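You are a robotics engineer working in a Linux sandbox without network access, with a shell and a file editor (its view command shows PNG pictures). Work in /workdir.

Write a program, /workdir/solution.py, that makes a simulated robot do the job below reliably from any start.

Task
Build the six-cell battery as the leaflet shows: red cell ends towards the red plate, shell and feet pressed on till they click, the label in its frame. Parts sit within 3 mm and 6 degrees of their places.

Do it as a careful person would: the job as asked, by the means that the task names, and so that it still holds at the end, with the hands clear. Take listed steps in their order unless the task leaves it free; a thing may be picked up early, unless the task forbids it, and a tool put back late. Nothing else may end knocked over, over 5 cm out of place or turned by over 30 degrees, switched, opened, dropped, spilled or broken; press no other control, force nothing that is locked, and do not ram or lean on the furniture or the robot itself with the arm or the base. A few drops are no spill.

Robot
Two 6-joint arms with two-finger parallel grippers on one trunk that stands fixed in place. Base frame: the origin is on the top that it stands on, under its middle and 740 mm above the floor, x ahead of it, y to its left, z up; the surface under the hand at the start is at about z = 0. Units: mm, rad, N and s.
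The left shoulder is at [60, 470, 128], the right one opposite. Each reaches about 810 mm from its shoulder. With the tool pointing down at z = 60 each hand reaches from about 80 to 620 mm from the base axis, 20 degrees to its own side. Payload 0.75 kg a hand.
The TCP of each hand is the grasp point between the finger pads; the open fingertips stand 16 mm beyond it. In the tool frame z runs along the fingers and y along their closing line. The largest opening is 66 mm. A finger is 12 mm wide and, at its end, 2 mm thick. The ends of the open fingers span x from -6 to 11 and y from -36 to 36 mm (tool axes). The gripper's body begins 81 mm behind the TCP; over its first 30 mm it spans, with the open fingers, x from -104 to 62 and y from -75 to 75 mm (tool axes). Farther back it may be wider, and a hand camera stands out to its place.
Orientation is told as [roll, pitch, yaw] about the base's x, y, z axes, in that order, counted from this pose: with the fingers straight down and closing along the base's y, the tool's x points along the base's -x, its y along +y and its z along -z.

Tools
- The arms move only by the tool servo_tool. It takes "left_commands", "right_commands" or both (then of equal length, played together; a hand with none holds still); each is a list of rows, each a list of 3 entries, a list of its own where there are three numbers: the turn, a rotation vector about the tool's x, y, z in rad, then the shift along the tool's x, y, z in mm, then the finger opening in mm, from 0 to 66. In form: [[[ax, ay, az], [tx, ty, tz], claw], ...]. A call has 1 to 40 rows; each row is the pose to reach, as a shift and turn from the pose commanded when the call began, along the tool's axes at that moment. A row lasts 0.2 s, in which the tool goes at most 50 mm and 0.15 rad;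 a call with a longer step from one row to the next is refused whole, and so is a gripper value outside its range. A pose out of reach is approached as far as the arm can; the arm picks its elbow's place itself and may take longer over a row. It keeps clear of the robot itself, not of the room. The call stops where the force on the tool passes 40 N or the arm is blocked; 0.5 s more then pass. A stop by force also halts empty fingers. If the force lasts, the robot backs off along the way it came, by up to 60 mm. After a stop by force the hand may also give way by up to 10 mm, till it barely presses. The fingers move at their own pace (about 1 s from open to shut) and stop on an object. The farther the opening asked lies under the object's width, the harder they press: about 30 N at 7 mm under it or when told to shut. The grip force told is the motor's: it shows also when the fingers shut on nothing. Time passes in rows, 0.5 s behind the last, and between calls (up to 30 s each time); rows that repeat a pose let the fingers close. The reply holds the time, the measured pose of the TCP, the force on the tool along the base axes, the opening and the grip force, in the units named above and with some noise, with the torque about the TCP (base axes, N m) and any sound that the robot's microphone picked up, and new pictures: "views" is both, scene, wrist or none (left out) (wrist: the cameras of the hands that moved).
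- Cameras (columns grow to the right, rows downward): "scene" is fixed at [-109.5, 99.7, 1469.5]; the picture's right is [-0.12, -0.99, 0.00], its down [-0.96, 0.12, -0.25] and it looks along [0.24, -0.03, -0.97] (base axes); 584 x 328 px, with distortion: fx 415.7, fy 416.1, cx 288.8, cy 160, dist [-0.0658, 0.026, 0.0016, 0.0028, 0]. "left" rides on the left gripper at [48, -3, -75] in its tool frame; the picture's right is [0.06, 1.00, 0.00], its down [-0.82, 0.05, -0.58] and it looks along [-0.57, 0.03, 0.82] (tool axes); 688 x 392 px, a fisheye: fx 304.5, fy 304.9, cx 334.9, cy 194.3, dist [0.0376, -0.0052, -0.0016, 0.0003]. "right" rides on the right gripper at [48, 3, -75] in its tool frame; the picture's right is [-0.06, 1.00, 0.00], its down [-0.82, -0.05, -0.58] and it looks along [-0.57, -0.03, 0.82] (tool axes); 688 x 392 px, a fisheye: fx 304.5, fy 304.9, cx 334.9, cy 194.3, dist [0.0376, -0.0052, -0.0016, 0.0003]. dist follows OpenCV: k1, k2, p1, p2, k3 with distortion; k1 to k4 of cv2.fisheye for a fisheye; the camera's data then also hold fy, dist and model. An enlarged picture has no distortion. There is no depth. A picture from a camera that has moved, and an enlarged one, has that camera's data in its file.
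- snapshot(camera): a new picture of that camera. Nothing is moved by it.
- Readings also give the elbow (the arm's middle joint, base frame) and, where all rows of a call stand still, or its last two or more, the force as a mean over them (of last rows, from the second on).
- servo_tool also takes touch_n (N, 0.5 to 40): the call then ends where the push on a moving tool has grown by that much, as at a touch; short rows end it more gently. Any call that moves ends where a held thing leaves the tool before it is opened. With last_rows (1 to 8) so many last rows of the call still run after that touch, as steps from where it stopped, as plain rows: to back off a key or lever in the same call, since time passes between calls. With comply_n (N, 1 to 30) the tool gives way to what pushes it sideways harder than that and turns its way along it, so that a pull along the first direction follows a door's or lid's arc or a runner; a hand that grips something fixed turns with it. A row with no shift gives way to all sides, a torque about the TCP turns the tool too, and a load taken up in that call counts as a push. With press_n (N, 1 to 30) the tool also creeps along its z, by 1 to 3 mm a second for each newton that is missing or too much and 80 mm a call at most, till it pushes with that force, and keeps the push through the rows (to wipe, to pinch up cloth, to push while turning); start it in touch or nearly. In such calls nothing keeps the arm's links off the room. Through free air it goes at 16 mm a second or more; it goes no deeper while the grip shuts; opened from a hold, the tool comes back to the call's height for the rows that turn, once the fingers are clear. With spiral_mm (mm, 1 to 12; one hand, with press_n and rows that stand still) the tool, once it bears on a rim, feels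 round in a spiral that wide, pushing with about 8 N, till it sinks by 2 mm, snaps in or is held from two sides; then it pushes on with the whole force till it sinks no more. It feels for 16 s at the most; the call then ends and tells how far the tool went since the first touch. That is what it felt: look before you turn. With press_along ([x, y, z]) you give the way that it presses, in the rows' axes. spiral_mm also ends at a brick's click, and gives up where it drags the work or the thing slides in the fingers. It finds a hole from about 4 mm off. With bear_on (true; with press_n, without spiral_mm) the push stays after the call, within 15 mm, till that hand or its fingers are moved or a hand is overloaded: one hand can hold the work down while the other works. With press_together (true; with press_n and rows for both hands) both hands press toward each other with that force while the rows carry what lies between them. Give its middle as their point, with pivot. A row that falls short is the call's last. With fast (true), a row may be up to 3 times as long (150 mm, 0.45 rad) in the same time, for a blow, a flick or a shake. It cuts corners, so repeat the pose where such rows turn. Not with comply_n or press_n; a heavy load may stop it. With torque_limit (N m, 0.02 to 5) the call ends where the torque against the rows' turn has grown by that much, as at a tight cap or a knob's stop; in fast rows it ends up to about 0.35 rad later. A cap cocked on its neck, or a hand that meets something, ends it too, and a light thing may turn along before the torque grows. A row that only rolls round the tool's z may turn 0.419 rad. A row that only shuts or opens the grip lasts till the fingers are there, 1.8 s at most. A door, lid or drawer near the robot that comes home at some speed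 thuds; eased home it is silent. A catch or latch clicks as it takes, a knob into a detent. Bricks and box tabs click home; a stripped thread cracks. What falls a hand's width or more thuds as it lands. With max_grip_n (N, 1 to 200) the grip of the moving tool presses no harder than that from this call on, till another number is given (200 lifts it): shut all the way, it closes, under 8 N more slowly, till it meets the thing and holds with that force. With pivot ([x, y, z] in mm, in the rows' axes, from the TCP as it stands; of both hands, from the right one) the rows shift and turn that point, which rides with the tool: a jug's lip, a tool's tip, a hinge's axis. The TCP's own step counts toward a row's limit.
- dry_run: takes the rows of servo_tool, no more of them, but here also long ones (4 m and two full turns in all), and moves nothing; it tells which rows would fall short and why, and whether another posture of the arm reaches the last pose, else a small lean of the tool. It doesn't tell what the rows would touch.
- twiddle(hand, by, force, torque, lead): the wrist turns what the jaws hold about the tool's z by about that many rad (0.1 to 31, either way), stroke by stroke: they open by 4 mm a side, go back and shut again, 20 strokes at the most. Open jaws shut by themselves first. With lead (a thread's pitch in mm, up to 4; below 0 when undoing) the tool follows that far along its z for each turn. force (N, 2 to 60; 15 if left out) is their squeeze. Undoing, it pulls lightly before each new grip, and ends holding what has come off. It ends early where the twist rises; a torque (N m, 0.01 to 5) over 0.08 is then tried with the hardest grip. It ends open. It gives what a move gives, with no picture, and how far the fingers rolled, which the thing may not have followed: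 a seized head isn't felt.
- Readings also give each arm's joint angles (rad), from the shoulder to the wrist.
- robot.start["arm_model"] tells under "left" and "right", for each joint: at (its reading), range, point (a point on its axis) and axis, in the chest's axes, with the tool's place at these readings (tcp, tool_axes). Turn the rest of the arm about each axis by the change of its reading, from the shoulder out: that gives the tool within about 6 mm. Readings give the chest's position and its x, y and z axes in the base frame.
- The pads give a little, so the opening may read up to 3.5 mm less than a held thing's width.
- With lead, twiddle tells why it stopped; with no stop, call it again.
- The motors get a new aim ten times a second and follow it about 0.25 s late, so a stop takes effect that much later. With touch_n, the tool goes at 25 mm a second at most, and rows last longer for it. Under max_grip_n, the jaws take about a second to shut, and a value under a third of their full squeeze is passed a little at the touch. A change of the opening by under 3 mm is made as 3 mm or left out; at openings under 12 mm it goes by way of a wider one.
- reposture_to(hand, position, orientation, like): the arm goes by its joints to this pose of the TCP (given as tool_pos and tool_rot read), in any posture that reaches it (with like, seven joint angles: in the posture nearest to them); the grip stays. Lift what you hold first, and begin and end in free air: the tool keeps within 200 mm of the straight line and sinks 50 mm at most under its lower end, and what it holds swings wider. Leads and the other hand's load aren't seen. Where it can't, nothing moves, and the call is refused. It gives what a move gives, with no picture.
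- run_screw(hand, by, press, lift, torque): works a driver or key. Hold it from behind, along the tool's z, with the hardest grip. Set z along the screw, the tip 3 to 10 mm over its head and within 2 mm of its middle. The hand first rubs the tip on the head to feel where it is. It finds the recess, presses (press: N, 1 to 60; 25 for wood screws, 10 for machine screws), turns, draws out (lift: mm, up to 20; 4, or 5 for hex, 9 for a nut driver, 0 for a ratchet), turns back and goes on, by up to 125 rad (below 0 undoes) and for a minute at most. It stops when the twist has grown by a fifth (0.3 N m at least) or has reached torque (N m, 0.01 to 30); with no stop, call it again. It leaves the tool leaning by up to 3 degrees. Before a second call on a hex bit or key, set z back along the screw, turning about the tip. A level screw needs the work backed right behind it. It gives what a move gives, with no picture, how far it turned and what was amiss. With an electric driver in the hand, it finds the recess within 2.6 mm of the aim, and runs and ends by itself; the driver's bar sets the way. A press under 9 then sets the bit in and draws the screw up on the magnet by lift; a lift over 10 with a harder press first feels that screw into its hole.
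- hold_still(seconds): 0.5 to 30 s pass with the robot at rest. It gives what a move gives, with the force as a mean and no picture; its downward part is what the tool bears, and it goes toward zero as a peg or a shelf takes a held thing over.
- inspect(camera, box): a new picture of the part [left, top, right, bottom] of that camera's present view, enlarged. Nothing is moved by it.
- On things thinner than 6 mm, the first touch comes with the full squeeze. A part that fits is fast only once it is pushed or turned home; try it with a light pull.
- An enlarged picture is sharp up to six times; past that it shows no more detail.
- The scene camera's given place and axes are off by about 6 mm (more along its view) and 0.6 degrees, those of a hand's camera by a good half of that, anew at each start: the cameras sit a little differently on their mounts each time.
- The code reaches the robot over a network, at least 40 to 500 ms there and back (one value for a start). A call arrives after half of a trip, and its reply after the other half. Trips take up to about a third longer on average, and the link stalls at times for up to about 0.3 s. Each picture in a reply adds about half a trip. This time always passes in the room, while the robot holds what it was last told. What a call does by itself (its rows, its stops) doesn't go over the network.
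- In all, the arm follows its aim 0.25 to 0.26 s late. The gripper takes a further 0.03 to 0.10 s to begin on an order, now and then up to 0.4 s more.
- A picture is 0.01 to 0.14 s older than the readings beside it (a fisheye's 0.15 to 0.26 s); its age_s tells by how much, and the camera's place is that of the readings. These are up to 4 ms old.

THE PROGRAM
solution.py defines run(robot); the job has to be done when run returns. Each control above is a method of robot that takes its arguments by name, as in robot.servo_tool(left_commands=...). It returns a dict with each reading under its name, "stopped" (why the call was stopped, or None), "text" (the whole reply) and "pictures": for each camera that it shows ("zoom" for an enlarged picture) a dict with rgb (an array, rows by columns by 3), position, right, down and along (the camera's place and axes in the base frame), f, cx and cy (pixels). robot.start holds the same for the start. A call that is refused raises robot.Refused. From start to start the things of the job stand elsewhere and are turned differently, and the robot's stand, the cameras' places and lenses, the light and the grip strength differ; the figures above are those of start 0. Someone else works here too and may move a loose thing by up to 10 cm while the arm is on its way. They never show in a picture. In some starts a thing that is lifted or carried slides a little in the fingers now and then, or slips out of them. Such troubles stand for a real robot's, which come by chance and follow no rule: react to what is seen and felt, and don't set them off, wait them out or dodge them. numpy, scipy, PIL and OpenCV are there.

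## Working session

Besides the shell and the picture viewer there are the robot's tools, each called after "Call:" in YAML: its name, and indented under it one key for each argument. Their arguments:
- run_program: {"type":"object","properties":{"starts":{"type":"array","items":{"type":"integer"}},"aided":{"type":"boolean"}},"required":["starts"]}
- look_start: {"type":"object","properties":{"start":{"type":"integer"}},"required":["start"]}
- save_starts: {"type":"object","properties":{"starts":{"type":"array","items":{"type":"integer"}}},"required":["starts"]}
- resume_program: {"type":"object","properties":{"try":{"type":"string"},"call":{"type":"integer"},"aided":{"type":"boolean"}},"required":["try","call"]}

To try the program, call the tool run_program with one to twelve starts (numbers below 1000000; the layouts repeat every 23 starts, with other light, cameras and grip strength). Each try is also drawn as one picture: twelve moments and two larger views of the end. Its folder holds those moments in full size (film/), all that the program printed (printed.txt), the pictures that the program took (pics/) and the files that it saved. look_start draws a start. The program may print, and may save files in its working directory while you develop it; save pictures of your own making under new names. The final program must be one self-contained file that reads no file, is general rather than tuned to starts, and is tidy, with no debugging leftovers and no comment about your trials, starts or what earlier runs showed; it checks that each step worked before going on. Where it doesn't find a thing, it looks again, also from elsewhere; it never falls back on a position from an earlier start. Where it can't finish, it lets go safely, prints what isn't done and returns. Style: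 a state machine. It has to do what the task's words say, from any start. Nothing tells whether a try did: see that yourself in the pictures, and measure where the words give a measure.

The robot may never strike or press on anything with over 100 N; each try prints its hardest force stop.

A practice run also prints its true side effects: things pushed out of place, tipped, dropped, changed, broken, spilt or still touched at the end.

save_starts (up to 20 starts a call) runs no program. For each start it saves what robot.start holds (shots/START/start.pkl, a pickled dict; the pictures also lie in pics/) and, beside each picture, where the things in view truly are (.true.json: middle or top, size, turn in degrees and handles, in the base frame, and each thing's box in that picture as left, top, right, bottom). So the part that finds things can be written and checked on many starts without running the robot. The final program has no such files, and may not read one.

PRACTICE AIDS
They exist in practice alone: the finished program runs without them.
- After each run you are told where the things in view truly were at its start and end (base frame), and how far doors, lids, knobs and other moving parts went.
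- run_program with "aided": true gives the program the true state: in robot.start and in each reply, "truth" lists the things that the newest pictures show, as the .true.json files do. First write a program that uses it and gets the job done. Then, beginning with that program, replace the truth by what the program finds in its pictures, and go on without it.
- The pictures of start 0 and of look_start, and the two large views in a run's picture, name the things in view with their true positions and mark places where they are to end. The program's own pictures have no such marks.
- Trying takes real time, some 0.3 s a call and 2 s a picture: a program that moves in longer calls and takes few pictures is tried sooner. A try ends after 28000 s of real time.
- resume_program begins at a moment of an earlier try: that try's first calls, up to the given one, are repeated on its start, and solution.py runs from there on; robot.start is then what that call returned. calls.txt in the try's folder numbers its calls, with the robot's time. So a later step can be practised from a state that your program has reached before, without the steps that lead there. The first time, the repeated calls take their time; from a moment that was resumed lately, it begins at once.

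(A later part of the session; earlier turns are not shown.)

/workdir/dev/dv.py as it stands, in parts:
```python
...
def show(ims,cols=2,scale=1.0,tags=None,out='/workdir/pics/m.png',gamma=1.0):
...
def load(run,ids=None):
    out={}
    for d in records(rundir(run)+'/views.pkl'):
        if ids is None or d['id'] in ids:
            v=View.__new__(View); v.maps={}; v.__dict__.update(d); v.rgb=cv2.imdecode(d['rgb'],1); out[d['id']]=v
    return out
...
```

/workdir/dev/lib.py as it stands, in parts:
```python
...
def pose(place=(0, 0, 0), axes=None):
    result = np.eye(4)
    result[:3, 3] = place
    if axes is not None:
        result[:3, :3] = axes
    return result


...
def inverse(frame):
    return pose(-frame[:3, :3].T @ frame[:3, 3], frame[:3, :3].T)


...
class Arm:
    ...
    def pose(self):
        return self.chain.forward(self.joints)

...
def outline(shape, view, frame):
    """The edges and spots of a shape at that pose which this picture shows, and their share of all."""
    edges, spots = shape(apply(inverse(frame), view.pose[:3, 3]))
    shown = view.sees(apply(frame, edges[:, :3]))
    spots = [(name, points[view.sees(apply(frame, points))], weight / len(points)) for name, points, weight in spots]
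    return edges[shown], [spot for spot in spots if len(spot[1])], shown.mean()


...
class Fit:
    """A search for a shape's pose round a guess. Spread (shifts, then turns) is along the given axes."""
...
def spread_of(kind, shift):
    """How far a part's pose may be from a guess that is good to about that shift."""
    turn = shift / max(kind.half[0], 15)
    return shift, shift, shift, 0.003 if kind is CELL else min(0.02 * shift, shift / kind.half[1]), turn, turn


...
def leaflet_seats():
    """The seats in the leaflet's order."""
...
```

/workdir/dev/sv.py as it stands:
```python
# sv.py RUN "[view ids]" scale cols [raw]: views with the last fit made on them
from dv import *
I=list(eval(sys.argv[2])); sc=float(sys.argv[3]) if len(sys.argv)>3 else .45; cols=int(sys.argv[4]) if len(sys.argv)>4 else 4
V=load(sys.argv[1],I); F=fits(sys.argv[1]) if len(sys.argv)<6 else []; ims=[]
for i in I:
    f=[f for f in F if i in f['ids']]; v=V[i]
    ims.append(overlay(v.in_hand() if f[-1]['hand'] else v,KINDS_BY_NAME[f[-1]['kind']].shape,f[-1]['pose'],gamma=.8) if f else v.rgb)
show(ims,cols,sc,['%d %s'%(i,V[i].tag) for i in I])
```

Call:
resume_program:
  try: "024_start9"
  call: 770
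  aided: true

```text
start 9: the program ran to its end; ended at 1817 s after 64 calls; force stops 0; side effects: none; picture: runs/025_start9/film.png
truly, at the start (base frame, mm): round cell middle [222.0, 367.0, 9.0], turned -171.0 degrees; round cell middle [220.0, 82.0, 15.0], turned -15.0 degrees; round cell middle [163.0, -59.0, 9.0], turned -180.0 degrees; round cell middle [178.0, -152.0, 9.0], turned -72.0 degrees; round cell middle [374.0, -16.0, 9.0], turned -55.0 degrees; round cell middle [109.0, 332.0, 9.0], turned 152.0 degrees; black contact plate middle [377.0, 165.0, 15.0], turned -90.0 degrees; white contact plate middle [377.0, 265.0, 15.0], turned -90.0 degrees; white contact plate middle [377.0, 115.0, 15.0], turned -90.0 degrees; red contact plate middle [377.0, 215.0, 15.0], turned -90.0 degrees; green protection board middle [138.0, -241.0, 9.0], turned -179.0 degrees; yellow connector middle [124.0, -362.0, 9.0], turned -12.0 degrees; rating label middle [464.0, -100.0, 75.0], turned -99.0 degrees; upper shell middle [460.0, -389.0, 15.0], turned 6.0 degrees; rubber foot middle [455.0, -219.0, 4.0], turned 66.0 degrees; rubber foot middle [265.0, -388.0, 10.0], turned 95.0 degrees
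truly, at the end (base frame, mm): round cell middle [260.0, -29.0, 19.0], turned -90.0 degrees; round cell middle [260.0, -100.0, 19.0], turned -90.0 degrees; round cell middle [260.0, -171.0, 19.0], turned -90.0 degrees; round cell middle [283.0, -171.0, 19.0], turned -90.0 degrees; round cell middle [282.0, -99.0, 19.0], turned -90.0 degrees; round cell middle [282.0, -29.0, 19.0], turned -90.0 degrees; black contact plate middle [271.0, 6.0, 19.0], turned -90.0 degrees; white contact plate middle [271.0, -64.0, 19.0], turned 90.0 degrees; white contact plate middle [271.0, -135.0, 19.0], turned -89.0 degrees; red contact plate middle [271.0, -205.0, 19.0], turned -90.0 degrees; rating label middle [274.0, -101.0, 32.0], turned 0.0 degrees; upper shell middle [275.0, -99.0, 26.0], turned 90.0 degrees; rubber foot middle [275.0, -9.0, 36.0], turned 76.0 degrees; rubber foot middle [275.0, -189.0, 36.0], turned 131.0 degrees; lower shell middle [275.0, -99.0, 15.0], turned -90.0 degrees; label feeder middle [502.0, -106.0, 38.0], turned -99.0 degrees
calls 834 t 1816.1 cpu 3
```

```bash
cd /workdir && cut -c1-190 runs/025_start9/log.txt; cd dev; python3 sv.py 025_start9 "range(133,149)" 0.46 4 raw
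```

```text
#770 t0 cpu1 take_label label [0. 0.5]
    fit locate v[133] 1.21 (0.75 0.94) moved [0.6 2.4 -0.7 -1.3 0.1 -0.1] vs truth [0.2 1.7 0.9] tilt 0
    grip r 32 -> 31.9
    fit take_label v[134] 1.25 (0.75 1.00) moved [-1.1 -0.3 -0.1 -0.2 -0.4 -0.1] vs truth [-1. 1.6 0.8] tilt 0
    settle r [0.5 -0. -0.5 0. 0.1 -0. ] #779
      view 135 tips [431.7 -93.7 81.5] F [-2. -4.5 0. ] [([464.0, -100.0, 75.0], -99.0, 0)]
    settle r [-0.1 -0.2 0.5 -0.1 0.1 0.1] #784
    grip r 0 -> 0.0
      view 136 tips [432.8 -93.7 83.5] F [-0.9 -1.7 2.5] [([465.0, -100.0, 82.0], -99.0, 0)]
      view 137 tips [431.7 -92.5 89.4] F [-0.7 -0.1 -1.2] [([464.0, -99.0, 85.0], -99.0, 11)]
      view 138 tips [427. -92.7 100. ] F [1.7 1.7 -1.6] [([459.0, -99.0, 91.0], -99.0, 19)]
      view 139 tips [416.5 -91. 119.1] F [0.9 1.4 -1.8] [([443.0, -97.0, 101.0], -99.0, 35)]
      view 140 tips [401.4 -88.6 149.1] F [-0.3 -1.2 -1.4] [([428.0, -94.0, 130.0], -99.0, 35)]
#794 t1747 cpu2 lay_label label [0. 0.5]
    flap 1.20 [-0.1 -0. 1.2 0.1 -1.7 0. ] slope 0.82
    settle r [-0. 0.6 -0.6 -0. -0.2 0.1] #805
    flap 1.20 [0. -0.2 0.5 0. -0.3 0.1] slope 0.81
    settle r [-0.6 -0.2 0.1 -0.1 -0. 0.1] #810
    flap 1.18 [-0.1 -0.1 0.1 0.1 -0.2 -0.1] slope 0.81
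      view 144 tips [-9.3 0.4 55.4] F [0.3 0. 0.6] [([274.0, -85.0, 63.0], 0.0, 45)]
      view 145 tips [-17.3 1. 47.2] F [-0.5 -0.2 -0.4] [([273.0, -90.0, 59.0], 0.0, 36)]
      view 146 tips [-20.4 0. 41. ] F [1.1 2.8 1. ] [([275.0, -91.0, 56.0], 0.0, 31)]
      view 147 tips [-26.3 0.7 31.3] F [0.4 0.8 0.6] [([274.0, -95.0, 51.0], 0.0, 24)]
      view 148 tips [-30. 1.5 22.4] F [-1.7 -1.8 -0.1] [([273.0, -97.0, 46.0], 0.0, 15)]
      view 149 tips [-30.4 1.1 14.4] F [-0.5 0.6 0.9] [([273.0, -97.0, 42.0], 0.0, 1)]
      view 150 tips [-30.5 0.9 12.7] F [-5.8 -8.6 11.7] [([274.0, -97.0, 41.0], 0.0, 2)]
    settle r [-0.4 0.7 5.7 0.8 -0.1 0.2] #828
#828 t1808 cpu3 release_label label [0. 0.5]
    grip r 13 -> 12.9
      view 151 tips [-30.2 0.5 7.2] F [-1. -2.1 1.5] [([274.0, -100.0, 37.0], 0.0, 0)]
      view 152 tips [-45.8 1.1 18.9] F [1.9 1.3 0.4] [([274.0, -101.0, 32.0], 0.0, 0)]
      view 153 tips [-45.1 3.2 41.6] F [0.1 -1.8 -0.3] [([274.0, -101.0, 32.0], 0.0, 0)]
#834 t1816 cpu3 smooth_label label [0. 0.5]
```

View /workdir/pics/m.png

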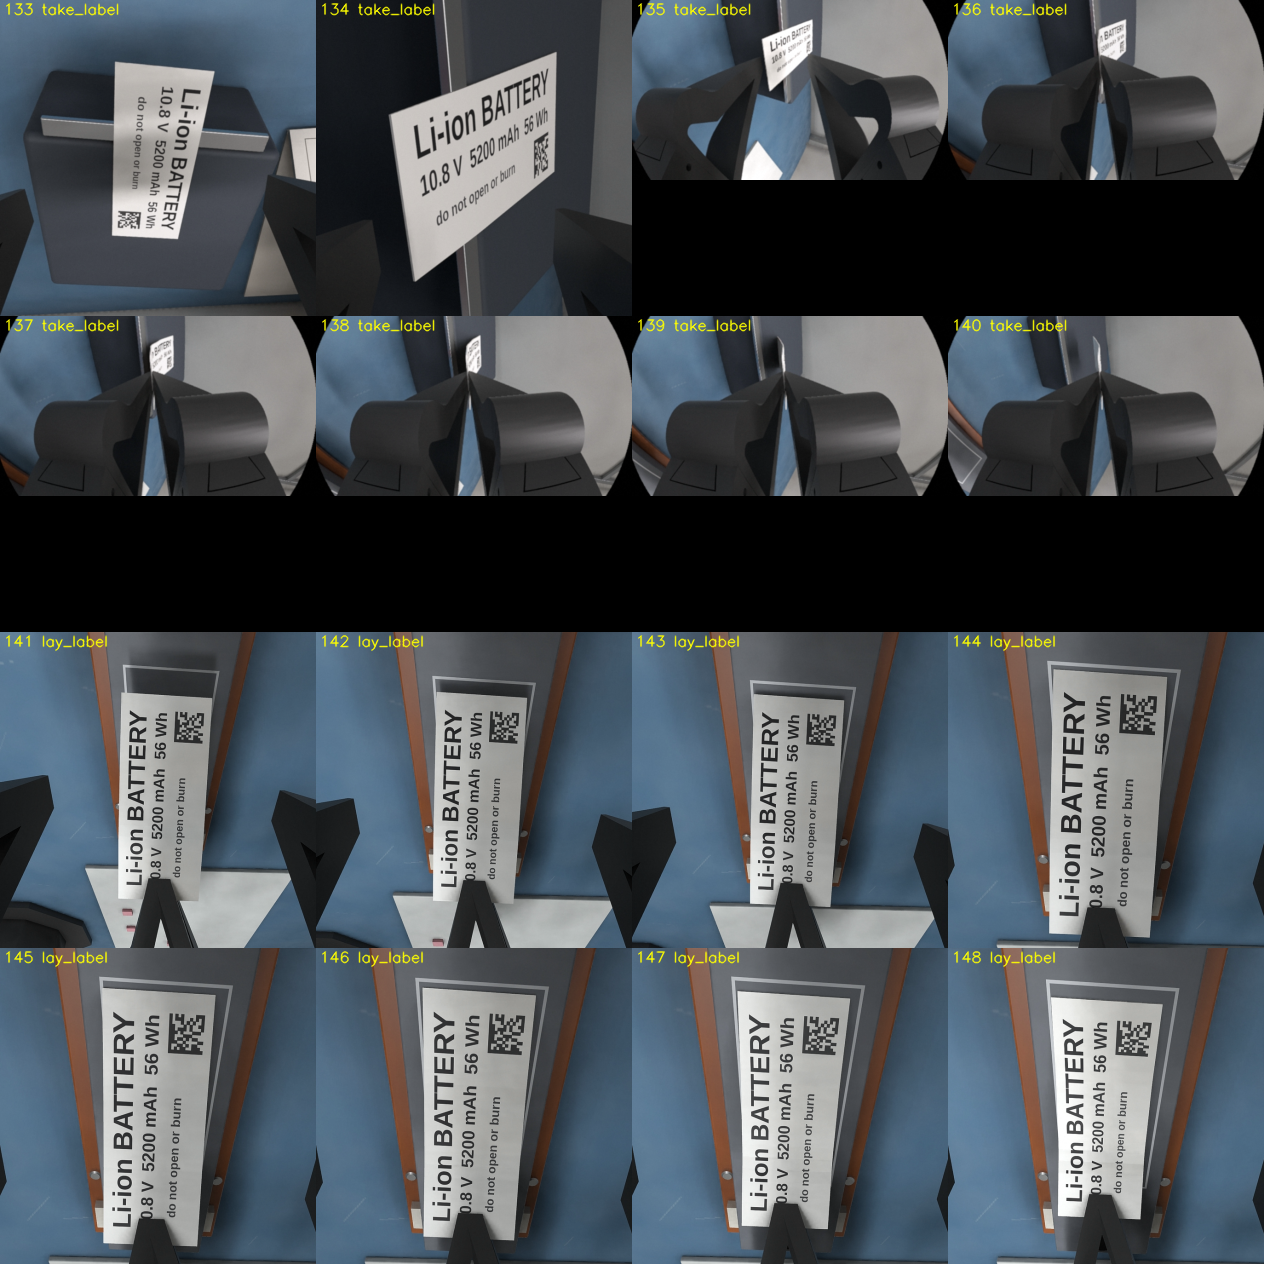

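```bash
cd /workdir/dev; python3 sv.py 025_start9 "range(149,154)" 0.6 3 raw; ls ../runs/025_start9/film
```

```text
00_0s.png
01_57s.png
02_98s.png
03_176s.png
04_295s.png
05_421s.png
06_646s.png
07_845s.png
08_1044s.png
09_1287s.png
10_1513s.png
11_1817s.png
```

View /workdir/pics/m.png

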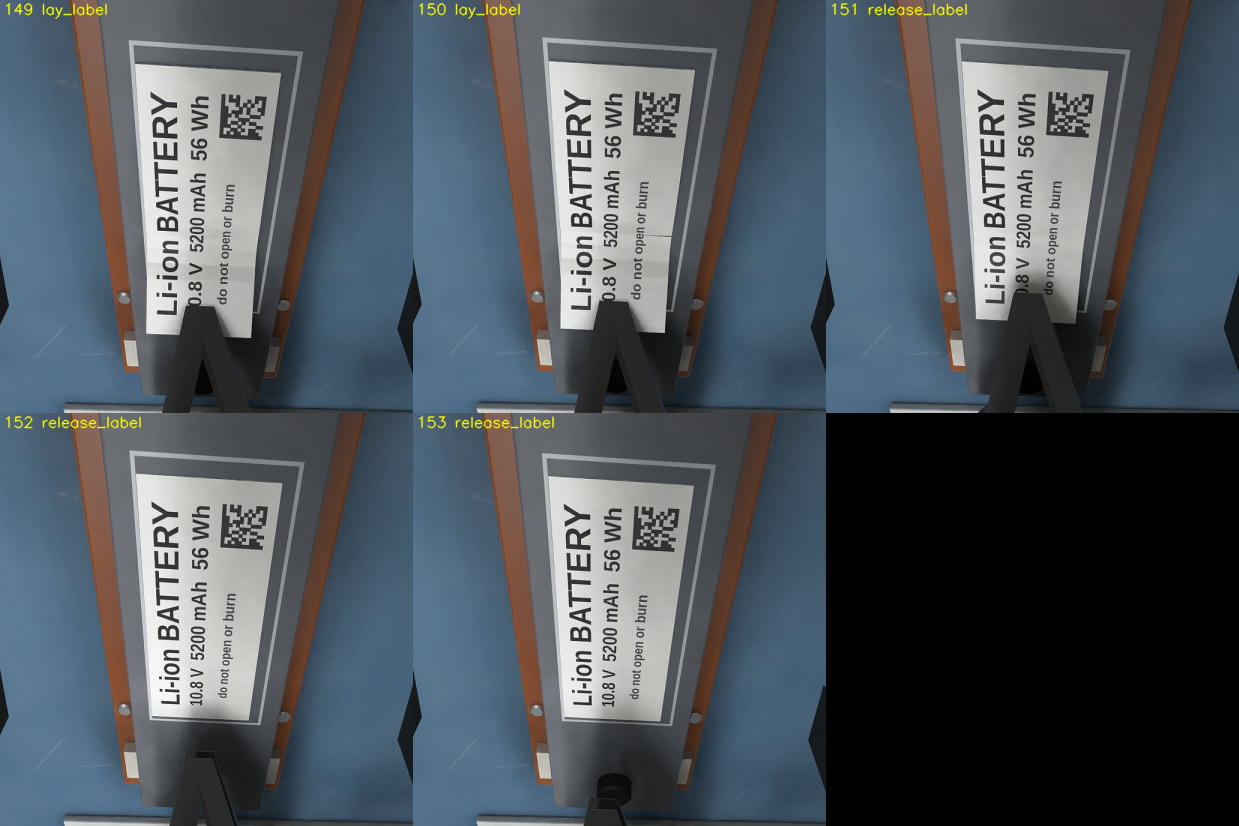

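View /workdir/runs/025_start9/film.png

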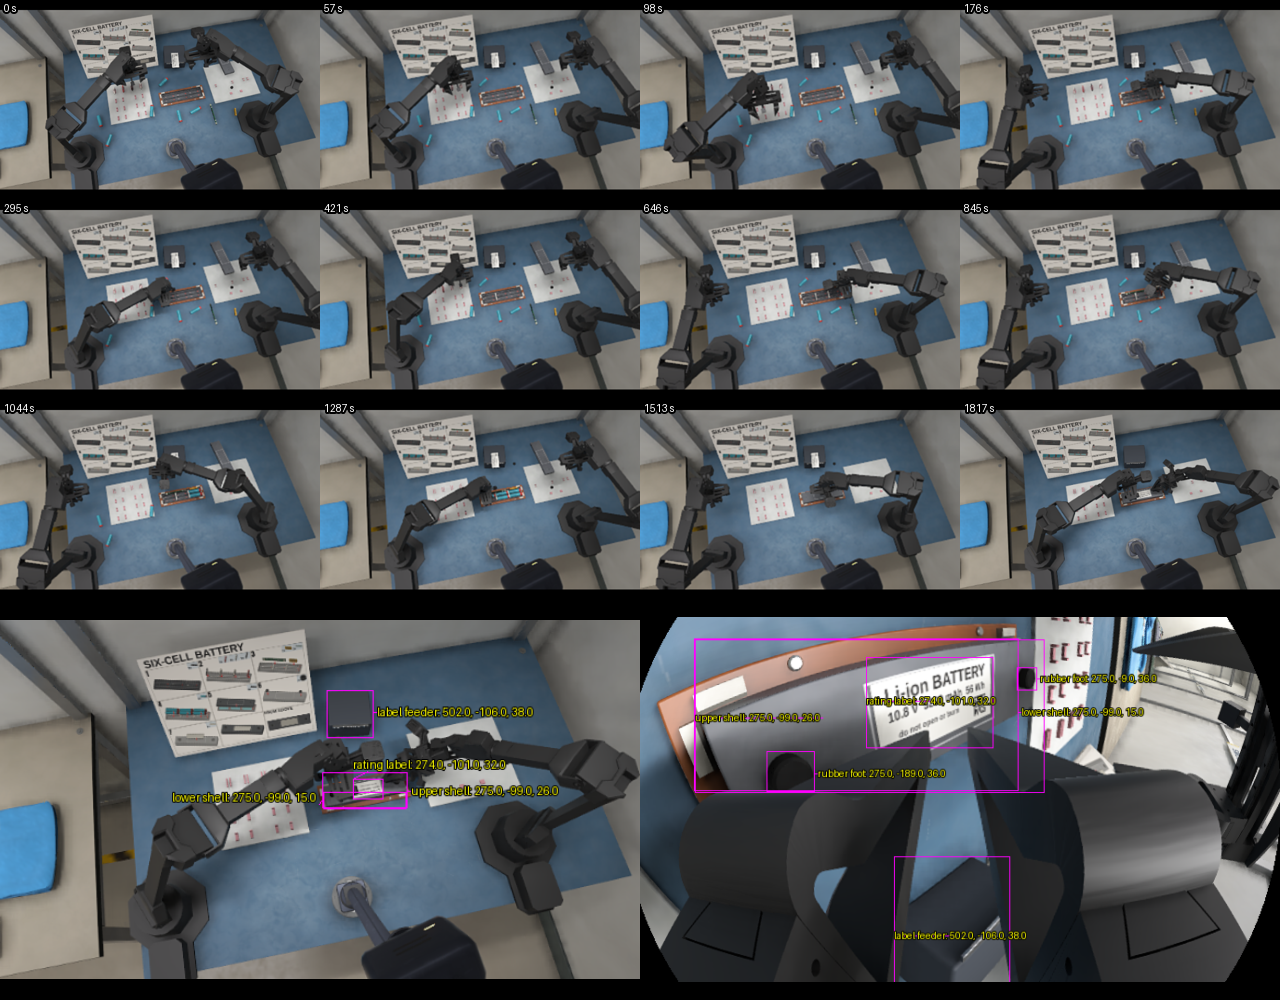

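```bash
cd /workdir/dev
cat > t54.py <<'E'
from dv import *
for run in sys.argv[1:]:
    V=[v for v in load(run).values() if v.tag=='review']
    for v in V:
        out=[]
        for s in leaflet_seats()[:12]:
            G=v.jig@s.pose
            if outline(s.kind.shape,v,G)[2]>.7:
                f=Fit(s.kind.shape,[v],G,spread_of(s.kind,1.0)).run(300,2)
                out.append('%s%d %.2f(%.2f) %s'%(s.kind.name[:3],s.pose[0,3],f.score,f.colours,(inverse(G)@f.pose)[:3,3].round(1)))
        print(run,v.id,' | '.join(out))
show([v.rgb for v in V],3,.6)
E
python3 t54.py 024_start0 024_start9
```

```text
024_start0 138 bla-105 0.25(-0.09) [1.  1.  0.4] | whi-35 0.73(0.75) [ 0.7  0.7 -0.3] | cel-70 0.91(0.94) [-1.8  1.7  0.5]
024_start0 139 whi-35 0.64(0.74) [0.9 0.4 0.2] | whi35 0.75(0.88) [0.9 0.1 0.2] | boa-30 0.75(0.75) [-0.3  0.5 -1.5] | cel0 0.97(0.75) [ 0.1  0.6 -1.5]
024_start0 140 whi35 0.74(0.75) [0.8 0.3 0.1] | red105 0.73(0.73) [1.1 0.1 0.3] | con70 1.02(0.95) [-0.4  1.8  0.5] | cel70 0.99(0.88) [ 0.5  2.3 -1.4]
024_start9 115 cel-70 0.98(0.94) [-1.2  2.  -0.2]
024_start9 116 whi35 0.54(0.44) [ 0.7  0.1 -0.3] | cel0 0.94(0.93) [-1.   1.6  0.1]
024_start9 117 con70 1.05(1.00) [-0.7  0.9 -0.1] | cel70 1.03(1.00) [ 0.9  2.2 -1. ]
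```

View /workdir/pics/m.png

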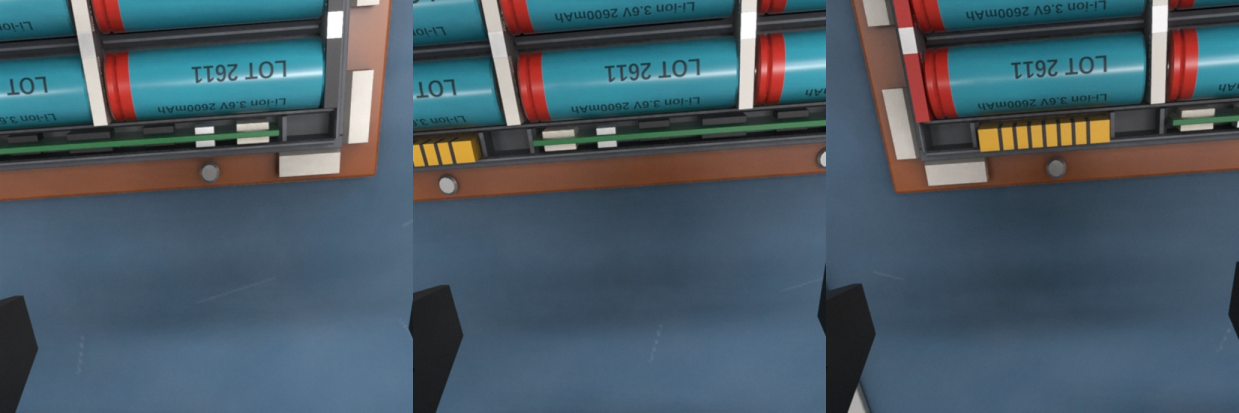

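```bash
cd /workdir; for r in 024_start0 024_start9; do awk '/insert upper/{p=1} p' runs/$r/log.txt | grep -v "grip\|settle\|plan\|fit locate\|fit fetch" | cut -c1-130; done
```

```text
#741 t1435 cpu80 insert upper shell [0. 0.5]
    fit measure_load v[143] 0.99 (0.69 0.61) moved [-0.2 -0. -0.3 -0.1 -0.3 0.1]
    descend [0.1 0.8 0.1] F [0.8 0.9 0.9] #749
#751 t1450 cpu81 check upper shell [0. 0.5]
    fit check v[144, 145] 1.00 (0.59 0.82) moved [1. -0.1 0.6 -0.9 0.5 -0.1] each ['1.01', '0.99'] vs truth [1.4 -4.7 -2.9] tilt 0
#755 t1455 cpu82 press upper shell [0. 0.5]
    descend [1.3 0.4 1.8] F [-2.1 -2.6 12.7] #764
    push 8 [0.5 -0.2 1.8] F [0.7 1.1 12.2] #765
    push 12 [0.5 -0.4 1.7] F [1.9 3.4 15. ] #766
    push 16 [0.4 -0.5 1.6] F [1.6 1.4 17.8] #767
      #768 servo_tool: heard: snap
    push 20 [0.5 -0.7 0.7] F [1.3 2.5 21.2] #768
#769 t1477 cpu82 fetch foot [-90. 0.5]
#780 t1501 cpu84 insert foot [-90. 0.5]
    fit measure_load v[148] 1.08 (0.58 1.00) moved [0.1 0.1 -0.9 -0. 1.5 0. ]
    descend [0.8 1.5 1. ] F [-3.4 -5.5 7.4] #796
#798 t1529 cpu84 check foot [-90. 0.5]
    fit check v[149, 150] 1.01 (0.56 0.93) moved [0.6 0.7 2.8 -0.3 0.5 0. ] each ['0.95', '1.09'] vs truth [2.5 -5.8 0.8] tilt 0
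#802 t1535 cpu85 press foot [-90. 0.5]
      #812 servo_tool: heard: snap
    descend [1.5 1.1 0.9] F [1.5 1.2 9.9] #814
#815 t1559 cpu85 fetch foot [90. 0.5]
  !! Trouble('the fingers do not get round the foot') <- fetch take
#827 t1580 cpu86 recover foot [90. 0.5]
#829 t1583 cpu87 fetch foot [90. 0.5]
#844 t1611 cpu88 insert foot [90. 0.5]
    fit measure_load v[155] 0.98 (0.49 0.98) moved [-0.1 0.1 -0.4 -0. 0.6 0. ]
      #853 servo_tool: heard: snap
    descend [0.5 0.6 1.5] F [-5.3 -5.2 16.5] #856
#858 t1632 cpu88 check foot [90. 0.5]
    fit check v[156, 157] 1.11 (0.63 0.97) moved [1. 0.2 1.6 -0.2 0.6 0. ] each ['1.10', '1.14'] vs truth [-0.8 -4.7 0.6] tilt 0
#862 t1638 cpu89 press foot [90. 0.5]
#863 t1640 cpu89 take_label label [0. 0.5]
#659 t1477 cpu74 insert upper shell [0. 0.5]
    fit measure_load v[120] 0.93 (0.71 0.43) moved [-0. 0. 0. -0. -0.2 -0.1]
    descend [0.2 0.1 0.3] F [0.7 1.7 -0.1] #667
#669 t1499 cpu75 check upper shell [0. 0.5]
    fit check v[121, 122] 0.98 (0.61 0.75) moved [0.3 -0.5 0.7 0.6 0.3 0. ] each ['0.99', '0.98'] vs truth [1. 1.7 -2.8] tilt 0
#673 t1504 cpu76 press upper shell [0. 0.5]
      #683 servo_tool: heard: snap
    descend [0.4 1.3 1.3] F [-2.7 -3.4 7.1] #685
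#686 t1531 cpu76 fetch foot [-90. 0.5]
#697 t1557 cpu78 insert foot [-90. 0.5]
    fit measure_load v[125] 0.89 (0.39 1.00) moved [-0.1 0.1 -0.5 -0. 0.2 0. ]
    descend [0.6 1.5 0.8] F [-1.2 -1.3 10.9] #711
#713 t1586 cpu78 check foot [-90. 0.5]
    fit check v[126, 127] 0.98 (0.58 0.83) moved [0.6 0.3 2.1 -0.7 -0.3 0. ] each ['0.91', '1.07'] vs truth [0.2 1.2 0.1] tilt 0
#717 t1592 cpu79 press foot [-90. 0.5]
      #727 servo_tool: heard: snap
    descend [0.9 1. 0.6] F [-2.9 -4.8 7.3] #727
#728 t1614 cpu79 fetch foot [90. 0.5]
#741 t1640 cpu80 insert foot [90. 0.5]
    fit measure_load v[130] 1.05 (0.55 1.00) moved [0.1 0.1 -0.9 0. 1.6 -0. ]
    descend [0.9 1.4 1.8] F [-4.7 -5.6 15.4] #751
#753 t1662 cpu81 check foot [90. 0.5]
    fit check v[131, 132] 0.90 (0.54 0.74) moved [0.5 -0.1 3.3 -0.2 0.9 0. ] each ['1.00', '0.83'] vs truth [0.1 1.8 1.3] tilt 0
#757 t1668 cpu81 press foot [90. 0.5]
      #767 servo_tool: heard: snap
    descend [0.6 1.1 1.6] F [-1.8 -3.3 7.4] #769
#770 t1695 cpu82 take_label label [0. 0.5]
```

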